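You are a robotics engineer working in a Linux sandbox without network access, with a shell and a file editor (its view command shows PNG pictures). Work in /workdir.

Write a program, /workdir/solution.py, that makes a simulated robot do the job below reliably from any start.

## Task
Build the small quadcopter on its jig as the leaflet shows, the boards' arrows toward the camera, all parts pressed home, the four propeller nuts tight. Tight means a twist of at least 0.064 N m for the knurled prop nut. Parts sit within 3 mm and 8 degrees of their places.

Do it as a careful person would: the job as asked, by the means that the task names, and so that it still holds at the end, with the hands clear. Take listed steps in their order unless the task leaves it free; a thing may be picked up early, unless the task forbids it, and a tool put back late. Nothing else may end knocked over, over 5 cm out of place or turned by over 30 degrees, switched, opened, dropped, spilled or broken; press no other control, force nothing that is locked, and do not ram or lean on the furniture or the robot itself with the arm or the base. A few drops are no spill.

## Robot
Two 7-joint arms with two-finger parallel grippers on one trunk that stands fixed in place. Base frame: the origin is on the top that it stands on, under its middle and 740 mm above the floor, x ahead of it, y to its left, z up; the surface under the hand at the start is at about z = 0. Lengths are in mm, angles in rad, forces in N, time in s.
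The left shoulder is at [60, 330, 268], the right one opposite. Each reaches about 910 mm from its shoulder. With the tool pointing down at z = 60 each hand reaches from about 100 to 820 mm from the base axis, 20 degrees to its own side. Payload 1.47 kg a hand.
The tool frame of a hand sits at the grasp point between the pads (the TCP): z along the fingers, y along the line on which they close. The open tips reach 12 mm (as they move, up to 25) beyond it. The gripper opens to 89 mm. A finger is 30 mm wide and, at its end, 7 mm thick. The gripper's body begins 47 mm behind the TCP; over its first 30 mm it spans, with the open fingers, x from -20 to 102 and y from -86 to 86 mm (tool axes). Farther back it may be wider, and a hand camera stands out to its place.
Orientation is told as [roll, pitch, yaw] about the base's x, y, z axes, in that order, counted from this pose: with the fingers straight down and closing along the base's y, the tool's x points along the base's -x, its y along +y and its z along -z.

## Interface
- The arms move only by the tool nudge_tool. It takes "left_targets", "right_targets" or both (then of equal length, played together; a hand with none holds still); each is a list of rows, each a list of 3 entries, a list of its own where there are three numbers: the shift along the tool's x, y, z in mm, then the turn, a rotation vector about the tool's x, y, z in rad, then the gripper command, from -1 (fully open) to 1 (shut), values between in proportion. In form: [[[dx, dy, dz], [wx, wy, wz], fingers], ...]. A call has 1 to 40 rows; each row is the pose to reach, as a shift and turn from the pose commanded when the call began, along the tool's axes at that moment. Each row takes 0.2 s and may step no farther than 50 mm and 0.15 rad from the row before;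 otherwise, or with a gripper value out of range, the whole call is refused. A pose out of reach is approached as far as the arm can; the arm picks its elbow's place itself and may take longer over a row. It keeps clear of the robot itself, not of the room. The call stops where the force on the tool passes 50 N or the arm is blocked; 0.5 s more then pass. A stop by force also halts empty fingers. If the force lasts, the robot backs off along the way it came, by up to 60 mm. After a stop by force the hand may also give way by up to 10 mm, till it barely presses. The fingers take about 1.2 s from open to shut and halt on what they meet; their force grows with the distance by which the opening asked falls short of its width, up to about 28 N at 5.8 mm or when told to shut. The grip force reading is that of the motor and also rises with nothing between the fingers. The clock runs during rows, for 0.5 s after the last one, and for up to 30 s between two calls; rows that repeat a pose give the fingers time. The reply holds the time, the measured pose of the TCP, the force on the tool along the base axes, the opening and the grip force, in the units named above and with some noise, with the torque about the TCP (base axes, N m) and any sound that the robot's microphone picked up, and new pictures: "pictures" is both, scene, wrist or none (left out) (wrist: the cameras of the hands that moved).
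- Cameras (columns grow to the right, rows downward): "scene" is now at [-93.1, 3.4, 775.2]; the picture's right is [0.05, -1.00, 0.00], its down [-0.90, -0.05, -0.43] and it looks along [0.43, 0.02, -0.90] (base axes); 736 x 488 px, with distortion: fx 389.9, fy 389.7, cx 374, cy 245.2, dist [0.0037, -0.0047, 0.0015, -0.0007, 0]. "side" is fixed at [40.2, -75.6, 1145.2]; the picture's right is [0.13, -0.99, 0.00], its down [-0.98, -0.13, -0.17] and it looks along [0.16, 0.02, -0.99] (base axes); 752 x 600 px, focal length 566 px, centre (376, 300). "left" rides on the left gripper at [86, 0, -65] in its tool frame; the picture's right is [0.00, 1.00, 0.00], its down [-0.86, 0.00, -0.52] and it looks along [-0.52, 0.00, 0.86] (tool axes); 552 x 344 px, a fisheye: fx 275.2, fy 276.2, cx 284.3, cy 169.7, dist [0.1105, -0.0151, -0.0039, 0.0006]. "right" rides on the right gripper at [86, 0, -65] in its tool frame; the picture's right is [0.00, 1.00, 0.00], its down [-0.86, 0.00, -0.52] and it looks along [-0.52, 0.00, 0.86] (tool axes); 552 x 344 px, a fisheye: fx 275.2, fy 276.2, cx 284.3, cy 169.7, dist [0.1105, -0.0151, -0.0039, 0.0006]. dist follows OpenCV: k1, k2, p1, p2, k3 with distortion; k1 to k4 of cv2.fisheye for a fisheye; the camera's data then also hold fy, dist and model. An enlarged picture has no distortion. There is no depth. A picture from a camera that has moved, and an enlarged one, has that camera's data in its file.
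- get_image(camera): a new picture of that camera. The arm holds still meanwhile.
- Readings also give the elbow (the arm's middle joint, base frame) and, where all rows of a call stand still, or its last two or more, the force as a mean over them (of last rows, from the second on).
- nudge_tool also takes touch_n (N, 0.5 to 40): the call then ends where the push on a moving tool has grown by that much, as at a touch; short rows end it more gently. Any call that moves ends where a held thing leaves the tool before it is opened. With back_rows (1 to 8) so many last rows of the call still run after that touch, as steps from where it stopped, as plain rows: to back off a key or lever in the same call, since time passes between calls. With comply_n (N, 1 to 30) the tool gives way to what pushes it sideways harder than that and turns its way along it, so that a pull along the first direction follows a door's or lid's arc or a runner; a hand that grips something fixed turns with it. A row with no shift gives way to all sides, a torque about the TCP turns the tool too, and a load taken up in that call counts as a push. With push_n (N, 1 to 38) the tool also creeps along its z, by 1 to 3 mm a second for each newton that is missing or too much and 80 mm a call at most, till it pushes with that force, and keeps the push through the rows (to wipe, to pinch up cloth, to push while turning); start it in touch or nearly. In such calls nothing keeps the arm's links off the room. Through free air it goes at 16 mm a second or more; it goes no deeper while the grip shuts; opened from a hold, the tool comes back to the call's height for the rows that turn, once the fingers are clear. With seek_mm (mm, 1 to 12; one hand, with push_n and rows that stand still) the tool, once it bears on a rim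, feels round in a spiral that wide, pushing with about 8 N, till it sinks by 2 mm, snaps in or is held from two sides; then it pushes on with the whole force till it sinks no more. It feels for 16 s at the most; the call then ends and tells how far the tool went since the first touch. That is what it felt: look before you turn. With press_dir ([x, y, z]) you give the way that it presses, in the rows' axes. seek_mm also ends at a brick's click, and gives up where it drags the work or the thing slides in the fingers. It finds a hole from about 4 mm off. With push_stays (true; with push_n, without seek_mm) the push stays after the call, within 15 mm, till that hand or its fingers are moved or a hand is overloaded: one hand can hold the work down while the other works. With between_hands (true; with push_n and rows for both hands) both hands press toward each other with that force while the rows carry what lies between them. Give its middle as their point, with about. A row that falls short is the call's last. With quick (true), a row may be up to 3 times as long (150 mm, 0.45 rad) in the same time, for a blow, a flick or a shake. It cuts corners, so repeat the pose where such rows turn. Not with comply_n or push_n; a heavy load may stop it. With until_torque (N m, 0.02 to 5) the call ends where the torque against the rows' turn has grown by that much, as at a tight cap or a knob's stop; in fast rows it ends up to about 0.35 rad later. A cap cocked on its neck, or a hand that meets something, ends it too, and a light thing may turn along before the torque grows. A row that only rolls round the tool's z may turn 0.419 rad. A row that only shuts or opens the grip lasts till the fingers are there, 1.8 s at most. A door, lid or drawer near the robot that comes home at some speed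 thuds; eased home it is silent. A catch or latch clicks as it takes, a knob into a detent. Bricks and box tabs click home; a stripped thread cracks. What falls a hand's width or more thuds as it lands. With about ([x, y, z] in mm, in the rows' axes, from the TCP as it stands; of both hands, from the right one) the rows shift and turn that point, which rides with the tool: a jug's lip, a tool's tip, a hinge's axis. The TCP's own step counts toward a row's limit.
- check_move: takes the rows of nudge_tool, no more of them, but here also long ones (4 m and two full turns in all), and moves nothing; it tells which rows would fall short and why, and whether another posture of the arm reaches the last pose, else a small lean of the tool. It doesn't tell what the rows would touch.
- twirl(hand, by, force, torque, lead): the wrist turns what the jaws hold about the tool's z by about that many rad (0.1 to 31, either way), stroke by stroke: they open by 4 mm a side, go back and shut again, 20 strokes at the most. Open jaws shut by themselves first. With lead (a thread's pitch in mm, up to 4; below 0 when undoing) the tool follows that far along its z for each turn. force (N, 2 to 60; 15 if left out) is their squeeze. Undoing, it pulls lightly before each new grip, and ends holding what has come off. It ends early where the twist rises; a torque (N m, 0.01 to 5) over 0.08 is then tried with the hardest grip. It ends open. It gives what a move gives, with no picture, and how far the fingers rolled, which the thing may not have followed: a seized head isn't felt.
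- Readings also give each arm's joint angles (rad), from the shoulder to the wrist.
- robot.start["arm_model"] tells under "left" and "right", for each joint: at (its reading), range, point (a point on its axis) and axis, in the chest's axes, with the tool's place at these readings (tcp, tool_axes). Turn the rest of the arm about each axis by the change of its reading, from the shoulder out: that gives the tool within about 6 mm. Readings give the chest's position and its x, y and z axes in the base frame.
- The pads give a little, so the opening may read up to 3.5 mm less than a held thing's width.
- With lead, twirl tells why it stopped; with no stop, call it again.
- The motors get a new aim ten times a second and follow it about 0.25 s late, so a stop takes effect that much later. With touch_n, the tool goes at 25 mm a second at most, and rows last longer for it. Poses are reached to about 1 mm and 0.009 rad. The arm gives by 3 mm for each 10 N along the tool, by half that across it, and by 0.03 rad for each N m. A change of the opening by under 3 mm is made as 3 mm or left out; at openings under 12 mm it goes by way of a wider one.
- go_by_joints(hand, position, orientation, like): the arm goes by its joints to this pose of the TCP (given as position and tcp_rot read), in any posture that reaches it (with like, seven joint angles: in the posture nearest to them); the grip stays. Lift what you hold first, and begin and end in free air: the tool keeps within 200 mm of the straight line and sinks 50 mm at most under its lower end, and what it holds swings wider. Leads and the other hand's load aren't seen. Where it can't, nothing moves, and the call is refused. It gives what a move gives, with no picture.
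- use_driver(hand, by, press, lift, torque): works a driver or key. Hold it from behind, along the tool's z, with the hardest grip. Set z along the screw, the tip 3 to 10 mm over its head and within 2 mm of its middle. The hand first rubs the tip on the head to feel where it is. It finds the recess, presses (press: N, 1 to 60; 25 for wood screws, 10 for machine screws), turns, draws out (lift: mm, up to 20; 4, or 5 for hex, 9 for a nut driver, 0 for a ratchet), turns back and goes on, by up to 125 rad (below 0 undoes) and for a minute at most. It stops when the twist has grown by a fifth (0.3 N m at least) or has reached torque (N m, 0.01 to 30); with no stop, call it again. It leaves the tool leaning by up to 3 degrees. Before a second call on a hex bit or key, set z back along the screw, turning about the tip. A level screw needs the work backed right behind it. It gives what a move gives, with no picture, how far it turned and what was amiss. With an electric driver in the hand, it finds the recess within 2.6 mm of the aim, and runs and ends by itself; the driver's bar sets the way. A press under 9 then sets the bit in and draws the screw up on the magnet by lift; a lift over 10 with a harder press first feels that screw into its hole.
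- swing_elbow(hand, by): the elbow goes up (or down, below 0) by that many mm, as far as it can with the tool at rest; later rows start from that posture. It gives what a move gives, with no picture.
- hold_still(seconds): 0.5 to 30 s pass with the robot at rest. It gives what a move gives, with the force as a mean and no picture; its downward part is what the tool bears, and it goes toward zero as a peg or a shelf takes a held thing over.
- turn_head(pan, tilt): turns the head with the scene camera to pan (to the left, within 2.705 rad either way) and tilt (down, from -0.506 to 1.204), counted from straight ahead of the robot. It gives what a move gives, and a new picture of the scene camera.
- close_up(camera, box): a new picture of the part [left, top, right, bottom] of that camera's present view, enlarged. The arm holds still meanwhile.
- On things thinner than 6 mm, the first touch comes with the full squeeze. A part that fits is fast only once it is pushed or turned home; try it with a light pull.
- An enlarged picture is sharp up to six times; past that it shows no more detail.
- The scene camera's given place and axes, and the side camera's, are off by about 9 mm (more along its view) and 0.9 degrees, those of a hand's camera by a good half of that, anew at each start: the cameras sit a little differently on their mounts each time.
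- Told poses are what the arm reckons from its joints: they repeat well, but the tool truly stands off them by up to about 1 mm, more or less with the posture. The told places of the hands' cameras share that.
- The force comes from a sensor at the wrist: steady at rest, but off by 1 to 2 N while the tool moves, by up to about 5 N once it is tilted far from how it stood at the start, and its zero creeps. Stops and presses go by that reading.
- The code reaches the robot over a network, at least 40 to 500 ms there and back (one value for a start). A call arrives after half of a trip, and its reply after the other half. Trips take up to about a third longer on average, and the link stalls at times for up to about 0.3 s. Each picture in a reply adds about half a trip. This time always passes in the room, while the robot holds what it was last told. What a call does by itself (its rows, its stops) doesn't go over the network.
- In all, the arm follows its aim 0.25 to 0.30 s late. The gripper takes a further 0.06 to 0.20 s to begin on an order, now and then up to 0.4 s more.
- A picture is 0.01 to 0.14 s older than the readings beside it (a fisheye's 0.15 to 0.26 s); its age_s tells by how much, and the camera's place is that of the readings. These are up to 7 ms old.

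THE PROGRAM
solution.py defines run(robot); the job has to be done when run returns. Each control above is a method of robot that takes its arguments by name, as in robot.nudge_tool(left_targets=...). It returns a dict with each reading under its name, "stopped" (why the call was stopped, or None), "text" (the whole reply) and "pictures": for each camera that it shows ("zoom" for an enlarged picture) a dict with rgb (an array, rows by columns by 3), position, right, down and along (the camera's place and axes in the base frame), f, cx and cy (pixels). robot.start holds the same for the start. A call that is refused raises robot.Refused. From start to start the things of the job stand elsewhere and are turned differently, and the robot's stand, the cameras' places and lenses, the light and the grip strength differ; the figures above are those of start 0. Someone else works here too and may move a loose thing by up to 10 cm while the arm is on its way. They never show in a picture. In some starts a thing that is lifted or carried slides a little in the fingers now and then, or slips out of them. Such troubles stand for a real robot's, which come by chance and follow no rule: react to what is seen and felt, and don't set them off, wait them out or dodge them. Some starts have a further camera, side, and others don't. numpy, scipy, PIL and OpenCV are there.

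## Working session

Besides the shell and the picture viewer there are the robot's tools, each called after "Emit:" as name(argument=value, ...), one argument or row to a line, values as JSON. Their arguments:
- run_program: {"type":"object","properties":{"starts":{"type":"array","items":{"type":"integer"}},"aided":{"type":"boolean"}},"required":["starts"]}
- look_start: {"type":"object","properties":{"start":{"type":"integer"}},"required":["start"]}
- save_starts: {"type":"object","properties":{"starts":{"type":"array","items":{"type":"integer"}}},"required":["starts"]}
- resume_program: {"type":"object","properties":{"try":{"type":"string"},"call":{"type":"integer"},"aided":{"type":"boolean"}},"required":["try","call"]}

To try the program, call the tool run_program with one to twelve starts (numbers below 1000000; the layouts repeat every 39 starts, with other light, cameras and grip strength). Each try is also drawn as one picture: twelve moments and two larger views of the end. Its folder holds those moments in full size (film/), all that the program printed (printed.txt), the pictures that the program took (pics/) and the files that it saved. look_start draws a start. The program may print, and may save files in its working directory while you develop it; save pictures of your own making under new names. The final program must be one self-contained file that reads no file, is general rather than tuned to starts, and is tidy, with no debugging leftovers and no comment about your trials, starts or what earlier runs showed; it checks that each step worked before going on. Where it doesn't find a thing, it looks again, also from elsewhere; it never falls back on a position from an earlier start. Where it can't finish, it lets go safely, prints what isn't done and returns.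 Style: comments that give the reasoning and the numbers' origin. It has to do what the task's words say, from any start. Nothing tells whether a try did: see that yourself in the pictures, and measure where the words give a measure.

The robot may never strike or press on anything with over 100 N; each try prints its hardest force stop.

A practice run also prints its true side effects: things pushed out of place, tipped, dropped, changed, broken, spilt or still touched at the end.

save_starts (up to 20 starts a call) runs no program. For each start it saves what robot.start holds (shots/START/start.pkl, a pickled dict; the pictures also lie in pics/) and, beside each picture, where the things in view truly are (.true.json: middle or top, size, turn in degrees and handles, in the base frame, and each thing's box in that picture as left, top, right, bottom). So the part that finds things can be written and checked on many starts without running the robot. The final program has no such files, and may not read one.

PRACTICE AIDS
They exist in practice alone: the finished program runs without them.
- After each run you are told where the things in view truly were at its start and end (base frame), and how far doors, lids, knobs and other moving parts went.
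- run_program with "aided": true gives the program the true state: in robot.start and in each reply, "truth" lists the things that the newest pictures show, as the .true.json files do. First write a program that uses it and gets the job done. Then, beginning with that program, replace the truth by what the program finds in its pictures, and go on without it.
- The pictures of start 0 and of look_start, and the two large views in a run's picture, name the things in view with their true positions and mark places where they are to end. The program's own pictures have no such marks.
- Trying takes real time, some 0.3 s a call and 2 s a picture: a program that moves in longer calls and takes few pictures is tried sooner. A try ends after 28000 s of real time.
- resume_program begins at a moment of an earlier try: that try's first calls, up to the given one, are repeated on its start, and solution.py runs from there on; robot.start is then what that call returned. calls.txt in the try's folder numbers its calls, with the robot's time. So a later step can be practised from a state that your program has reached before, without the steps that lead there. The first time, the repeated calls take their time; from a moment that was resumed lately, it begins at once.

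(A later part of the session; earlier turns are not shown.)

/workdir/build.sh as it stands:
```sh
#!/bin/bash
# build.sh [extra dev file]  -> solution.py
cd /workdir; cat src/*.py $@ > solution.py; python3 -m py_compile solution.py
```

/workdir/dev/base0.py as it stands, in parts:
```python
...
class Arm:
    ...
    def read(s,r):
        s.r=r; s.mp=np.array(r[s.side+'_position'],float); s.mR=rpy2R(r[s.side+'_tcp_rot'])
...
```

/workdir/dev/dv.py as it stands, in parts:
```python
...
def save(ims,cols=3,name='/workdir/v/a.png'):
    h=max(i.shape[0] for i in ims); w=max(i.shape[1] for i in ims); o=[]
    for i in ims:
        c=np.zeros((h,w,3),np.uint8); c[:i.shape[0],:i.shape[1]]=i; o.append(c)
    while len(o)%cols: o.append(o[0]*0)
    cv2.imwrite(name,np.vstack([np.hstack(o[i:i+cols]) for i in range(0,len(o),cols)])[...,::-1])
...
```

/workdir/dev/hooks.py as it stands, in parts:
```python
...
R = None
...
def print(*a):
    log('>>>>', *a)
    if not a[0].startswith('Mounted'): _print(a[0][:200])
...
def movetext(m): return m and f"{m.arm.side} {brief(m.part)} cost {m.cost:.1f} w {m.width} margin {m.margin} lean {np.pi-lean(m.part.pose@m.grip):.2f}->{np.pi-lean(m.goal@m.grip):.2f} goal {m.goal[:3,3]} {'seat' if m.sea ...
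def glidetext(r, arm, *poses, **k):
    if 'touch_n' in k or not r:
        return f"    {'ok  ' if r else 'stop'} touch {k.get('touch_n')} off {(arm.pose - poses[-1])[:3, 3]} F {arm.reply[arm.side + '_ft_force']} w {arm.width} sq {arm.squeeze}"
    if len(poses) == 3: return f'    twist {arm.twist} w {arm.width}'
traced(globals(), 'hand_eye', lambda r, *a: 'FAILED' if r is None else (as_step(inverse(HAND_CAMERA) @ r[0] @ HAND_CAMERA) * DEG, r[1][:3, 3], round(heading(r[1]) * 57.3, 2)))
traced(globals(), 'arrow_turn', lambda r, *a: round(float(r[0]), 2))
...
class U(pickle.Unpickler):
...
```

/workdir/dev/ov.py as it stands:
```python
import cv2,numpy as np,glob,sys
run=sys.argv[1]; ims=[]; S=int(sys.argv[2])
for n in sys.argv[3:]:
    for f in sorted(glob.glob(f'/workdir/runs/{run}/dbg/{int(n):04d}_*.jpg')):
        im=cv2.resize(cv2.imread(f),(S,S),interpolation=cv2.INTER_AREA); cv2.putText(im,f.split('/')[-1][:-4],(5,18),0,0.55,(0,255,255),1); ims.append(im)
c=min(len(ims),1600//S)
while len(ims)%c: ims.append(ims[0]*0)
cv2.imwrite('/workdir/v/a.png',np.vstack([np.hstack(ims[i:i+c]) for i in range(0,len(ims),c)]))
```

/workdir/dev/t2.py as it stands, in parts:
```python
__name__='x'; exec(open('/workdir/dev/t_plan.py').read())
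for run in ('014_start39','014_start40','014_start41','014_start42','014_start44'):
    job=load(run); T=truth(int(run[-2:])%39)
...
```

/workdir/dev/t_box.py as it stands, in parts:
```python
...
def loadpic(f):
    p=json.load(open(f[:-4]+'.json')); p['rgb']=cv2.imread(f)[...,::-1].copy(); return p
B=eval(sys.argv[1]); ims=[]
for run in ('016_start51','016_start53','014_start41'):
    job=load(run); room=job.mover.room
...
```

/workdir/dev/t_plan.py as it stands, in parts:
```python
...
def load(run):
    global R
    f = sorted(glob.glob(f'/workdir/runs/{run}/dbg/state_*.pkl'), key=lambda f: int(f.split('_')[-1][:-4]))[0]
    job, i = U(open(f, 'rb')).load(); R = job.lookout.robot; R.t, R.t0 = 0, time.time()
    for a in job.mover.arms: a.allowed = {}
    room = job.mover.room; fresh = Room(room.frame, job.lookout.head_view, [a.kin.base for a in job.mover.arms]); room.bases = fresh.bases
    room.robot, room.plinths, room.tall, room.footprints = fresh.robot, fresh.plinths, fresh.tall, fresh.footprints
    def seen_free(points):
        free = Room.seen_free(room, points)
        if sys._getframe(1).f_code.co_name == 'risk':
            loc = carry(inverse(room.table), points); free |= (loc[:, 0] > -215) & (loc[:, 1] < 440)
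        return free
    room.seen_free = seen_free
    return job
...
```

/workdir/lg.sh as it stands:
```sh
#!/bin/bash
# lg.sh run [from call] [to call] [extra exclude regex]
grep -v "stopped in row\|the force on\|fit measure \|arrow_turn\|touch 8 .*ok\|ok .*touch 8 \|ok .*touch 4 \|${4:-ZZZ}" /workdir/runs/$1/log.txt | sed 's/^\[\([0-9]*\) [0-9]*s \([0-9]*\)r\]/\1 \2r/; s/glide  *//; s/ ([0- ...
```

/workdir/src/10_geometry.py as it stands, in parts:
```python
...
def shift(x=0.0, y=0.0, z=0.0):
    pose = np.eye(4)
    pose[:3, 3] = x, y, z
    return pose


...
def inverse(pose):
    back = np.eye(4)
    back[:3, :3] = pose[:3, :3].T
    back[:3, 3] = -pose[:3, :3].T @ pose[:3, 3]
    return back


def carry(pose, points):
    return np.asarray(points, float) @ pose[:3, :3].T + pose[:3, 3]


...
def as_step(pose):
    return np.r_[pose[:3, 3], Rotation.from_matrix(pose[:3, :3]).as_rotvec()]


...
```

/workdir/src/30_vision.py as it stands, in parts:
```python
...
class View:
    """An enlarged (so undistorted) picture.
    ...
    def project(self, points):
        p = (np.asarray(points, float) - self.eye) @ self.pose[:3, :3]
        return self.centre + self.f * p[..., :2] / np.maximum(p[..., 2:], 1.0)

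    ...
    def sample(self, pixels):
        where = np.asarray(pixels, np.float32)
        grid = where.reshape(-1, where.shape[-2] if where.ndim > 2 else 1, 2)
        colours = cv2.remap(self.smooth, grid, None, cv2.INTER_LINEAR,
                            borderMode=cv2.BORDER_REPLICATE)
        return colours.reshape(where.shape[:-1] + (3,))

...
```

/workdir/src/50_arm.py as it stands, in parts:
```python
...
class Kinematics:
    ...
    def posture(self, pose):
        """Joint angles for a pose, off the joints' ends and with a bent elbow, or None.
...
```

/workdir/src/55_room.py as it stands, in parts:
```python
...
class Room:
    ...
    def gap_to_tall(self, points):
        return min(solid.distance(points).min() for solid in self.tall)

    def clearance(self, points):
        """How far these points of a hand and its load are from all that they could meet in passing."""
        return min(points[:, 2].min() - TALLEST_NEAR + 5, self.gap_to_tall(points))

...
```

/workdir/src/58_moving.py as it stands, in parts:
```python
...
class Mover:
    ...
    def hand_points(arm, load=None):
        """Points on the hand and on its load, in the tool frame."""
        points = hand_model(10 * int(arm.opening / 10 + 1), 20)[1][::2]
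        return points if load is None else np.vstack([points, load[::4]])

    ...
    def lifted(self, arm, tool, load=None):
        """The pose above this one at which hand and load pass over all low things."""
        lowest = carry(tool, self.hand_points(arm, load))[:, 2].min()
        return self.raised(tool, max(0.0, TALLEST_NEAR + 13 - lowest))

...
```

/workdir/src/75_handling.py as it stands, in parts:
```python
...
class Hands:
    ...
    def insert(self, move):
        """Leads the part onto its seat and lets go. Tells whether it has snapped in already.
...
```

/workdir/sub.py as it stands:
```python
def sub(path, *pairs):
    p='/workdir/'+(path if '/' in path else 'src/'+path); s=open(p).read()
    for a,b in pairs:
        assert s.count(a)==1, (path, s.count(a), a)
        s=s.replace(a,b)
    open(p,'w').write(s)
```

View /workdir/v/a.png

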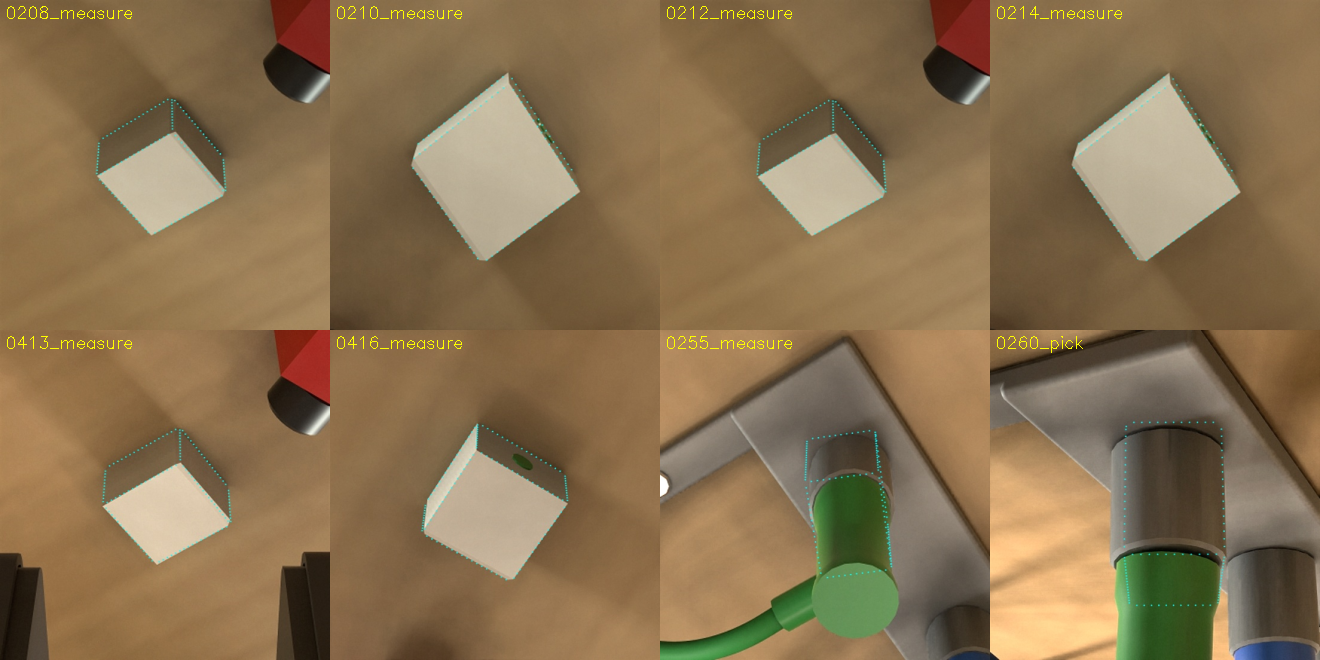

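```bash
cd /workdir && export OMP_NUM_THREADS=1 OPENBLAS_NUM_THREADS=1 && cat > dev/st.py <<'E'
import sys, os, glob, time
os.makedirs('/tmp/off', exist_ok=True); os.chdir('/tmp/off')
exec(open('/workdir/dev/dv.py').read()); exec(open('/workdir/dev/hooks.py').read()); print=_print
def state(run,n):
    global R
    job,i=U(open(f'/workdir/runs/{run}/dbg/state_{n}.pkl','rb')).load(); R=job.lookout.robot; R.t,R.t0=0,time.time(); return job
E
cat > /tmp/a.py <<'E'
exec(open('/workdir/dev/st.py').read())
job=state('021_start102',556); m=job.mover; arm=m.active; room=m.room
print(arm.side,arm.aim,arm.q,arm.opening,arm.kin.posture(arm.aim))
pts=m.hand_points(arm); print('clear',room.clearance(carry(arm.aim,pts)),room.gap_to_tall(carry(arm.aim,pts)),carry(arm.aim,pts)[:,2].min())
for h in (190,260,340): print(h,arm.kin.posture(shift(z=h-arm.aim[2,3])@arm.aim))
print(m.lifted(arm,arm.aim)[:3,3])
E
python3 /tmp/a.py; W=200 ./lg.sh 021_start102 540 556 | head -20; tail -14 runs/021_start102/calls.txt; W=200 ./lg.sh 021_start129 1150 1190
```

```text
right [[ -0.46  -0.89   0.   480.7 ]
 [ -0.89   0.46   0.   243.62]
 [  0.     0.    -1.   123.83]
 [  0.     0.     0.     1.  ]] [ 0.98  1.09 -0.13  0.66  0.12  1.39  2.96] 0 None
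clear 18.223780315348733 121.99577579162138 103.22378031534873
190 None
260 None
340 None
[480.7  243.62 123.83]
542 1251r fit measure_grip 0.86 [-0.16 -0.65 -0.25 -0.07 -0.25 0.11] colour 0.00
542 1251r fit align 0.90 [ 0.46 -0.5 0.14 0.01 0.02 -0.03] 
544 1263r stop touch 8 off [0.42 0.3 8.95] F [-1.1, -0.4, 1.4] w 16.3 sq 28.0
547 1268r fit height_on_seat 0.92 [ 0.18 -0.4 0.1 1.08 -0.51 -0.01] colour 1.00
554 1283r nudge_tool ['heard: snap']
556 1288r ==== step 6 guard at x 60, y 66 of the frame
556 1288r >>>> Trying another view: the right hand did not get through.
556 1288r >>>> Trying another view: the right hand did not get through.
556 1289r >>>> Trying another view: the right hand did not get through.
556 1289r >>>> Trying another view: the right hand did not get through.
556 1289r >>>> Looking on: no hand camera gets there.
556 1289r >>>> Trying another view: the right hand did not get through.
556 1289r >>>> Trying another view: the right hand did not get through.
556 1289r >>>> Trying another view: the right hand did not get through.
556 1290r >>>> Trying another view: the right hand did not get through.
556 1290r >>>> Looking on: no hand camera gets there.
556 1290r >>>> Trying another view: the right hand did not get through.
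556 1290r >>>> Trying another view: the right hand did not get through.
556 1290r >>>> Trying another view: the right hand did not get through.
556 1291r >>>> Trying another view: the right hand did not get through.
543 999.5 s nudge_tool
544 1004.2 s nudge_tool
545 1005.5 s nudge_tool
546 1007.5 s nudge_tool
547 1007.8 s close_up
548 1009.9 s nudge_tool
549 1011.3 s nudge_tool
550 1012.8 s nudge_tool
551 1015.1 s nudge_tool
552 1016.6 s nudge_tool
553 1018.2 s nudge_tool
554 1019.7 s nudge_tool
555 1021.4 s nudge_tool
556 1023.0 s nudge_tool
1151 2754r look_round right [501. 180. 7.] deck[505,184,7]85
1152 2755r next_move right deck[505,184,6]85 cost 13.1 w 36 margin 5.0 lean 0.01->0.00 goal [294.86 -36.35 57.6 ] seat
1157 2762r fit pick 0.99 [-0.01 1.09 0.08 0.42 -0.12 -0.04] colour 1.00
1161 2767r pick width 35.8 force 28.0
1165 2776r fit measure_grip 0.85 [-0.39 -0.36 0.06 0.1 0.8 0.07] colour 0.98
1165 2777r fit align 0.62 [-0.75 0.05 0.2 -0.03 -0. 0.11] 
1167 2786r stop touch 14 off [-0.15 0.55 12.74] F [-1.5, -0.2, 1.7] w 35.8 sq 27.9
1170 2790r fit height_on_seat 0.92 [-0.68 0.4 -0.65 -0.12 0.26 0.17] colour 1.00
1183 2824r stop touch None off [ 0.39 -0.1 -3.5 ] F [-1.2, 0.1, 0.0] w 26.9 sq 0.1
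1183 2824r >>>> STOPPING at 18: the deck cannot be pressed home
1185 2828r ==== end
```

```bash
cd /workdir && python3 dev/ov.py 021_start129 400 1157 1165 1170 776 831; sed -n '1168,1186p' runs/021_start129/calls.txt | tr '\n' ';'; W=200 ./lg.sh 021_start129 761 846 | grep -v "fit pick\|look_round"; grep -n "press\|snap" runs/019_start92/log.txt | cut -c1-100 | tr '\n' ';'
```

```text
1168 2018.0 s nudge_tool;1169 2019.4 s nudge_tool;1170 2019.6 s close_up;1171 2020.9 s nudge_tool;1172 2022.1 s nudge_tool;1173 2023.4 s nudge_tool;1174 2025.6 s nudge_tool;1175 2027.8 s nudge_tool;1176 2029.2 s nudge_tool;1177 2031.1 s nudge_tool;1178 2032.5 s nudge_tool;1179 2033.8 s nudge_tool;1180 2035.0 s nudge_tool;1181 2036.2 s nudge_tool;1182 2038.2 s nudge_tool;1183 2039.6 s nudge_tool;1184 2040.5 s nudge_tool;1185 2044.4 s go_by_joints;761 1207r next_move left oran[352,-243,20]70 cost 8.7 w 13.7 margin 5.0 lean 0.00->0.00 goal [251.18 41.42 37.4 ] seat
770 1223r pick width 13.4 force 28.2
774 1238r fit measure_grip 0.80 [-0.53 -0.15 0.15 0. 0.05 -0. ] colour 1.00
774 1239r fit align 0.51 [ 0.24 -0.56 -0.51 -0.19 -0.23 -0.08] 
776 1247r stop touch 14 off [ 0.72 0.5 28.41] F [0.3, 0.6, 0.3] w 13.4 sq 28.3
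776 1247r >>>> The orange propeller did not go down; leading it on anew.
778 1251r fit measure_grip 0.84 [-0.81 0.06 -0.03 0.01 0.02 -0. ] colour 1.00
778 1252r fit align 0.57 [ 0.51 -0.06 -0.14 0.02 -0.17 -0.17] 
780 1258r stop touch 14 off [ 0.7 -0.22 27.98] F [-0.3, 0.2, 0.2] w 13.4 sq 27.2
780 1258r >>>> The orange propeller did not go down; leading it on anew.
782 1263r fit measure_grip 0.88 [ 0.04 0.22 0.23 0.03 -0.01 -0. ] colour 1.00
782 1264r fit align 0.53 [ 0.32 -0.33 -0.59 -0.09 -0.22 -0.06] 
784 1277r stop touch 14 off [ 0.49 -0.47 11.8 ] F [-0.1, -0.4, 0.5] w 13.4 sq 28.5
787 1282r fit height_on_seat 0.89 [ 0.26 0.38 -0.09 -0.18 0.28 -0.01] colour 1.00
787 1282r ==== step 12 teal propeller at x -60, y -66 of the frame
791 1289r next_move right teal[324,-339,20]84 cost 12.5 w 13.7 margin 5.0 lean 0.00->0.00 goal [368.13 14.52 37.4 ] seat
803 1308r pick width 13.4 force 27.3
807 1316r fit measure_grip 0.84 [-0.05 -0.21 -0.09 -0.04 -0.06 0. ] colour 1.00
807 1317r fit align 0.68 [-0.07 0.56 0.2 0.07 -0.04 -0.09] 
809 1327r stop touch 14 off [ 0.59 0.56 11.91] F [-0.4, -0.1, 0.8] w 13.4 sq 28.4
812 1331r fit height_on_seat 0.88 [ 0.17 0.09 -0.39 -0.1 0.16 0. ] colour 1.00
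812 1331r ==== step 13 orange propeller at x -60, y 66 of the frame
816 1338r next_move right oran[310,-385,20]48 cost 16.0 w 13.7 margin 5.0 lean 0.00->0.00 goal [ 338.54 -114.12 37.4 ] seat
825 1350r pick width 13.4 force 27.7
829 1358r fit measure_grip 0.94 [ 0.38 -0.75 0.18 0.06 -0.07 0. ] colour 0.76
829 1359r fit align 0.77 [-0.11 0.55 -0.1 0.05 -0.02 0.05] 
831 1365r stop touch 14 off [ 0.5 0.25 28.25] F [-0.6, -0.6, 0.6] w 13.4 sq 28.0
831 1365r >>>> The orange propeller did not go down; leading it on anew.
833 1369r fit measure_grip 0.94 [0.08 0.1 0.21 0.04 0. 0. ] colour 0.76
833 1370r fit align 0.75 [ 0.04 0.67 0.06 0.04 -0.03 0.06] 
835 1375r stop touch 14 off [ 0.3 -0.12 27.68] F [-0.6, -0.5, 0.7] w 13.4 sq 27.7
835 1375r >>>> The orange propeller did not go down; leading it on anew.
837 1379r fit measure_grip 0.94 [-0.28 -0.08 -0.05 0.05 -0.07 -0. ] colour 0.76
837 1380r fit align 0.76 [ 0.14 0.64 0.17 0.04 -0.02 0.1 ] 
839 1385r stop touch 14 off [ 0.9 0.6 28.93] F [-0.1, -0.1, 0.4] w 13.4 sq 27.3
839 1385r >>>> The orange propeller did not go down; leading it on anew.
841 1389r fit measure_grip 0.96 [-0.22 0.03 0.02 0.04 -0.05 -0. ] colour 0.87
841 1390r fit align 0.78 [ 0.02 0.43 -0.05 0.06 -0.01 0.1 ] 
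843 1399r stop touch 14 off [ 0.56 0.16 11.12] F [-0.2, 0.0, 0.3] w 13.4 sq 27.7
846 1403r fit height_on_seat 0.97 [ 0.25 -0.35 -0.41 0.05 0.09 0. ] colour 0.87
846 1403r ==== step 14 nut at x 60, y 66 of the frame
104:[217 333s 548r] nudge_tool ['heard: snap'];136:[295 407s 659r] nudge_tool ['heard: snap'];178:[355 507s 786r] nudge_tool ['heard: snap'];192:[384 550s 839r] nudge_tool ['heard: snap'];206:[415 592s 891r] nudge_tool ['heard: snap'];220:[445 630s 943r] nudge_tool ['heard: snap'];234:[475 669s 994r] nudge_tool ['heard: snap'];455:[832 1687s 2359r] nudge_tool ['heard: snap'];474:[866 1738s 2436r] nudge_tool ['heard: snap'];
```

View /workdir/v/a.png

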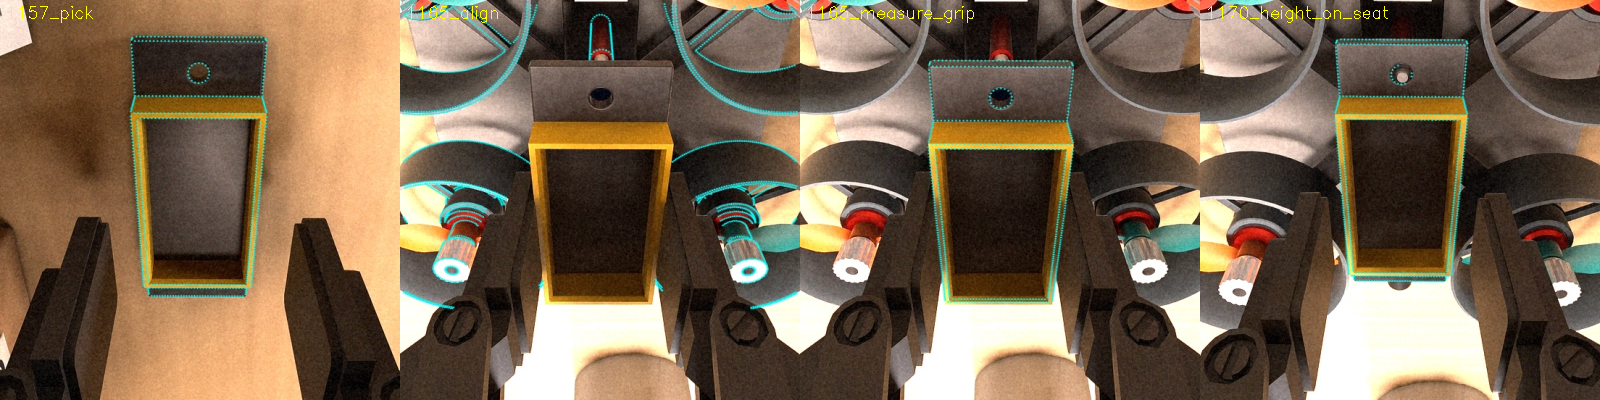

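```bash
cd /workdir && python3 - <<'E'
import sys; sys.path.insert(0,'/workdir')
from sub import sub
sub('dev/hooks.py',("def glidetext(r, arm, *poses, **k):\n","""def glidetext(r, arm, *poses, **k):
    f = sys._getframe(2)
    if f.f_code.co_name == 'press' and 'idle' in f.f_locals:
        home = f.f_locals['home']; return f"    press {r} aim {(poses[-1] - home)[:3, 3]} at {(arm.pose - home)[:3, 3]} rot {as_step(arm.pose @ inverse(home))[3:] * 57.3} F {arm.force - f.f_locals['idle']} w {arm.width} {arm.reply['stopped'] or ''}"
"""))
E
cat > dev/exp11.py <<'E'

STEPS = (18, 19)
_ac = Mover.arm_cost
Mover.arm_cost = lambda s, arm, tool: _ac(s, arm, tool) + (5 if arm.side == ('left' if START == 129 else 'right') else 0)
E
./build.sh dev/hooks.py dev/exp11.py
```

```text
(no output)
```

Emit:
run_program(
  starts=[129,90],
)

```text
start 129: the program ran to its end; ended at 113 s after 59 calls; force stops 0; side effects: none; picture: runs/022_start129/film.png
truly, at the start (base frame, mm): speed control board middle [-6.0, -211.0, 5.0], turned 66.0 degrees; flight control board middle [23.0, -415.0, 5.0], turned 11.0 degrees; video board middle [137.0, -86.0, 5.0], turned 0.0 degrees; orange propeller middle [353.0, -242.0, 20.0], turned -16.0 degrees; teal propeller middle [324.0, -337.0, 20.0], turned -16.0 degrees; orange propeller middle [310.0, -385.0, 20.0], turned -16.0 degrees; teal propeller middle [339.0, -289.0, 20.0], turned -16.0 degrees; camera middle [277.0, -194.0, 11.0], turned -105.0 degrees; receiver middle [121.0, -188.0, 6.0], turned 28.0 degrees; battery deck middle [505.0, 184.0, 7.0], turned -16.0 degrees; small battery middle [428.0, -128.0, 12.0], turned 167.0 degrees; antenna middle [198.0, -187.0, 7.0], turned -33.0 degrees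; propeller guard middle [216.0, 137.0, 15.0], turned -97.0 degrees; knurled prop nut middle [145.0, -399.0, 7.0], turned -23.0 degrees; propeller guard middle [257.0, 261.0, 15.0], turned -87.0 degrees; knurled prop nut middle [156.0, -348.0, 7.0], turned 39.0 degrees
truly, at the end (base frame, mm): speed control board middle [-6.0, -211.0, 5.0], turned 66.0 degrees; flight control board middle [23.0, -415.0, 5.0], turned 11.0 degrees; video board middle [137.0, -86.0, 5.0], turned 0.0 degrees; orange propeller middle [353.0, -242.0, 20.0], turned -16.0 degrees; teal propeller middle [324.0, -337.0, 20.0], turned -16.0 degrees; orange propeller middle [310.0, -385.0, 20.0], turned -16.0 degrees; teal propeller middle [339.0, -289.0, 20.0], turned -16.0 degrees; camera middle [277.0, -194.0, 11.0], turned -105.0 degrees; receiver middle [121.0, -188.0, 6.0], turned 28.0 degrees; battery deck middle [294.0, -37.0, 66.0], turned -102.0 degrees; small battery middle [428.0, -128.0, 12.0], turned 167.0 degrees; antenna middle [198.0, -187.0, 7.0], turned -33.0 degrees; propeller guard middle [216.0, 137.0, 15.0], turned -97.0 degrees; knurled prop nut middle [145.0, -399.0, 7.0], turned -23.0 degrees; propeller guard middle [257.0, 261.0, 15.0], turned -87.0 degrees; knurled prop nut middle [156.0, -348.0, 7.0], turned 39.0 degrees
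STOPPING at 18: the deck cannot be pressed home

start 90: the program ran to its end; ended at 128 s after 84 calls; force stops 0; side effects: none; picture: runs/022_start90/film.png
truly, at the start (base frame, mm): speed control board middle [-6.0, -211.0, 5.0], turned 66.0 degrees; flight control board middle [23.0, -415.0, 5.0], turned 11.0 degrees; video board middle [137.0, -86.0, 5.0], turned 0.0 degrees; orange propeller middle [353.0, -242.0, 20.0], turned -16.0 degrees; teal propeller middle [324.0, -337.0, 20.0], turned -16.0 degrees; orange propeller middle [310.0, -385.0, 20.0], turned -16.0 degrees; teal propeller middle [339.0, -289.0, 20.0], turned -16.0 degrees; camera middle [277.0, -194.0, 11.0], turned -105.0 degrees; receiver middle [121.0, -188.0, 6.0], turned 28.0 degrees; battery deck middle [505.0, 184.0, 7.0], turned -16.0 degrees; small battery middle [428.0, -128.0, 12.0], turned 167.0 degrees; antenna middle [198.0, -187.0, 7.0], turned -33.0 degrees; propeller guard middle [216.0, 137.0, 15.0], turned -97.0 degrees; knurled prop nut middle [145.0, -399.0, 7.0], turned -23.0 degrees; propeller guard middle [257.0, 261.0, 15.0], turned -87.0 degrees; knurled prop nut middle [156.0, -348.0, 7.0], turned 39.0 degrees
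truly, at the end (base frame, mm): speed control board middle [-6.0, -211.0, 5.0], turned 66.0 degrees; flight control board middle [23.0, -415.0, 5.0], turned 11.0 degrees; video board middle [137.0, -86.0, 5.0], turned 0.0 degrees; orange propeller middle [353.0, -242.0, 20.0], turned -16.0 degrees; teal propeller middle [324.0, -337.0, 20.0], turned -16.0 degrees; orange propeller middle [310.0, -385.0, 20.0], turned -16.0 degrees; teal propeller middle [339.0, -289.0, 20.0], turned -16.0 degrees; camera middle [277.0, -194.0, 11.0], turned -105.0 degrees; receiver middle [121.0, -188.0, 6.0], turned 28.0 degrees; battery deck middle [295.0, -37.0, 65.0], turned -103.0 degrees; small battery middle [295.0, -37.0, 74.0], turned -103.0 degrees; antenna middle [198.0, -187.0, 7.0], turned -33.0 degrees; propeller guard middle [216.0, 137.0, 15.0], turned -97.0 degrees; knurled prop nut middle [145.0, -399.0, 7.0], turned -23.0 degrees; propeller guard middle [257.0, 261.0, 15.0], turned -87.0 degrees; knurled prop nut middle [156.0, -348.0, 7.0], turned 39.0 degrees
```

```bash
cd /workdir && grep "press\|snap\|next_move\|>>>>" runs/022_start129/log.txt runs/022_start90/log.txt -h | cut -c1-190
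```

```text
[24 46s 68r] next_move right deck[506,185,6]83 cost 33.7 w 36 margin 5.0 lean 0.01->0.00 goal [294.43 -36.17  57.6 ] seat (14r)
[46 89s 106r] glide     press True aim [-0.58  0.63 -3.5 ] at [0.08 0.97 1.22] rot [0.   0.   0.09] F [-3.1 -3.5 10.4] w 28.2  (1r)
[47 91s 108r] glide     press True aim [-1.12 -0.87 -7.  ] at [ 0.68  1.87 -2.48] rot [ 0.74 -0.35  0.09] F [-0.5  2.2  7.4] w 26.9  (2r)
[48 92s 110r] glide     press True aim [ -1.87  -2.41 -10.5 ] at [ 0.58  1.57 -2.98] rot [ 0.94 -0.51  0.09] F [-0.5  1.8 12.4] w 27.2  (2r)
[49 94s 111r] glide     press True aim [ -2.52  -3.71 -14.  ] at [ 0.28  1.57 -3.78] rot [ 1.11 -0.55  0.09] F [-2.5  1.5 18.3] w 28.2  (1r)
[50 96s 113r] glide     press True aim [ -3.17  -5.06 -17.5 ] at [ 0.38  1.77 -3.68] rot [ 1.18 -0.74  0.15] F [-2.1  4.5 20.4] w 25.9  (2r)
[51 97s 114r] glide     press True aim [ -3.86  -6.15 -21.  ] at [ 0.78  2.67 -3.68] rot [ 1.45 -0.86  0.16] F [-2.8  3.  29.2] w 23.7  (1r)
[52 98s 116r] glide     press True aim [ -5.06  -8.37 -23.16] at [ 0.78  2.67 -3.88] rot [ 1.76 -1.05  0.1 ] F [-2.3  4.6 32.7] w 24.0  (2r)
[53 100s 117r] glide     press True aim [ -6.18 -10.36 -24.66] at [ 0.08  0.27 -3.88] rot [ 1.92 -1.14  0.16] F [-1.2  4.5 34.2] w 25.0  (1r)
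[54 101s 118r] glide     press True aim [ -6.43  -9.95 -26.16] at [ 0.08  0.27 -3.88] rot [ 1.97 -1.15  0.1 ] F [-1.2  3.1 36.8] w 25.0  (1r)
[55 104s 122r] glide     press False aim [ 0.    0.   -3.88] at [1.48 2.67 0.12] rot [ 0.76 -0.29  0.26] F [-0.1  0.4  2.6] w 26.2 stopped in row 7 (right hand): the held thing left the tool
[56 106s 124r] glide     press True aim [ 0.  0. 12.] at [-0.22 -0.33 10.42] rot [ 0.59 -0.25  0.26] F [ 0.2 -0.1  0. ] w 26.2  (2r)
[56 106s 124r] >>>> STOPPING at 18: the deck cannot be pressed home
[25 48s 69r] next_move left deck[504,183,7]91 cost 14.0 w 36 margin 5.0 lean 0.01->0.00 goal [294.31 -36.26  57.6 ] seat (14r)
[47 78s 97r] glide     press True aim [-0.37  0.49 -3.5 ] at [ 0.17 -0.39  0.47] rot [ 0.07 -0.19 -0.27] F [-1.2  1.9  8.5] w 26.9  (2r)
[48 79s 99r] glide     press True aim [-0.72  1.16 -7.  ] at [ 0.07 -0.79  0.17] rot [ 0.07 -0.19 -0.27] F [-2.5  3.5 13.9] w 27.6  (1r)
[49 81s 100r] nudge_tool ['heard: snap']
[49 81s 100r] glide     press True aim [ -1.17   2.48 -10.5 ] at [-0.13 -0.49 -0.93] rot [-0.06 -0.28 -0.27] F [-3.3  3.2 19.3] w 28.1  (1r)
[50 82s 101r] glide     press True aim [ 0.    0.   -0.93] at [ 0.07 -0.29 -0.33] rot [ 0.22 -0.05 -0.15] F [-0.5  1.2  2.7] w 26.4  (1r)
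[51 83s 102r] glide     press True aim [ 0.  0. 12.] at [-0.23 -0.19 11.77] rot [ 0.09 -0.14 -0.27] F [-0.1 -0.2  0. ] w 26.4  (2r)
[55 86s 108r] next_move left batt[428,-128,12]88 cost 7.4 w 30 margin 5.0 lean 0.00->0.00 goal [294.31 -36.26  61.1 ] seat (6r)
[77 117s 138r] glide     press True aim [-0.04 -0.2  -3.5 ] at [ 0.04 -0.4   1.48] rot [ 0.01  0.06 -0.05] F [-2.7  4.6 11.2] w 0.0  (2r)
[78 118s 140r] glide     press True aim [-0.48  0.88 -7.  ] at [ 0.04 -0.3   1.38] rot [-0.12 -0.03 -0.05] F [-2.9  5.1 16.2] w 0.0  (1r)
[79 120s 141r] nudge_tool ['heard: snap']
[79 120s 141r] glide     press True aim [ -0.95   1.94 -10.5 ] at [ 0.04 -0.1   0.08] rot [-0.29  0.01 -0.05] F [-4.6  5.6 22. ] w 0.0  (1r)
[80 121s 142r] glide     press True aim [0.   0.   0.08] at [0.04 0.   0.18] rot [-0.11  0.02  0.18] F [-0.8  0.4  3.3] w 0.0  (1r)
[81 122s 143r] glide     press True aim [ 0.  0. 12.] at [ 0.04  0.9  11.68] rot [-0.14 -0.09  0.18] F [-0.2  0.   0.1] w 0.0  (1r)
```

```bash
cd /workdir && echo LED; grep -h "led_turn" runs/*/log.txt | awk '{print $5}' | sort -n | uniq -c | awk '{printf "%s×%s ",$2,$1}'; echo; echo ARROW; grep -h "arrow_turn" runs/*/log.txt | awk '{print $5}' | sort -n | uniq -c | awk '{printf "%s×%s ",$2,$1}'; echo; echo PICK; grep -h "fit pick" runs/01[3-9]*/log.txt runs/02*/log.txt | awk '{print $6"/"$NF}' | sort -n | head -30 | tr '\n' ' '; echo; grep -h "fit pick" runs/01[3-9]*/log.txt runs/02*/log.txt | awk '{print $NF"/"$6}' | sort -n | head -20 | tr '\n' ' '; echo; echo MEAS;  grep -h "fit measure " runs/01[3-9]*/log.txt runs/02*/log.txt | awk '{printf "%.1f\n",$6}' | sort -n | uniq -c | awk '{printf "%s×%s ",$2,$1}'
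cat > /tmp/b.py <<'E'
exec(open('/workdir/dev/st.py').read())
ims=[]
for run,n in (('021_start102',21),('019_start92',21),('021_start129',22),('014_start44',None),('014_start46',None),('014_start41',None)):
    if n is None: n=sorted(int(f.split('_')[-1][:-4]) for f in glob.glob(f'/workdir/runs/{run}/dbg/state_*.pkl'))[0]
    job=state(run,n); pic=loadpic(sorted(glob.glob(f'/workdir/runs/{run}/pics/00[1-9]_scene.png'))[0]); v=View(pic,job.lookout.scene_correction); fr=job.mover.room.frame
    X,Y=np.meshgrid(np.arange(-350,400,2.),np.arange(300,900,2.),indexing='ij'); P=carry(fr,np.stack([X,Y,0*X-21.4],-1))
    im=np.clip(v.sample(v.project(P))*(120/v.rgb.mean()),0,255).astype(np.uint8); im=cv2.resize(im,None,fx=1.7,fy=1.7)
    for y in range(300,900,100): cv2.line(im,(int((y-300)*.85),0),(int((y-300)*.85),700),(0,255,255),1); cv2.putText(im,str(y),(int((y-300)*.85),12),0,.4,(255,255,0))
    for x in range(-300,400,100): cv2.line(im,(0,int((x+350)*.85)),(600,int((x+350)*.85)),(0,255,255),1); cv2.putText(im,str(x),(0,int((x+350)*.85)),0,.4,(255,255,0))
    ims.append(im)
save(ims,3)
E
python3 /tmp/b.py
```

```text
LED
0.0×2 0.01×5 0.02×1 0.03×4 0.13×1 0.2×1 0.21×1 0.45×1 0.51×1 0.62×1 0.64×1 0.65×1 0.82×1 0.86×1 1.09×1 
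ARROW
0.33×1 0.34×1 0.35×1 0.43×2 0.44×2 0.5×1 0.52×3 0.53×1 0.56×1 0.57×1 0.58×3 0.59×19 0.62×1 0.63×2 0.64×3 0.65×1 0.66×1 0.67×1 0.68×6 0.69×14 0.7×5 0.71×1 0.73×1 0.75×1 0.78×1 0.82×2 0.83×4 0.84×9 0.85×5 
PICK
0.30/0.41 0.32/0.00 0.75/0.00 0.76/1.00 0.76/1.00 0.77/0.87 0.78/1.00 0.78/1.00 0.78/1.00 0.79/0.91 0.79/1.00 0.79/1.00 0.79/1.00 0.80/0.45 0.80/0.72 0.80/1.00 0.80/1.00 0.81/1.00 0.81/1.00 0.82/0.59 0.82/0.87 0.82/1.00 0.83/0.65 0.83/0.72 0.83/0.87 0.83/1.00 0.83/1.00 0.84/0.52 0.84/1.00 0.85/0.39 
0.00/0.32 0.00/0.75 0.00/0.97 0.39/0.85 0.41/0.30 0.45/0.80 0.45/0.86 0.52/0.84 0.52/0.88 0.59/0.82 0.59/0.85 0.65/0.83 0.65/0.85 0.65/0.88 0.72/0.80 0.72/0.83 0.72/0.99 0.78/0.90 0.87/0.77 0.87/0.82 
MEAS
0.2×6 0.3×10 0.4×24 0.5×22 0.6×18 0.7×15 0.8×47 0.9×131 1.0×34 
```

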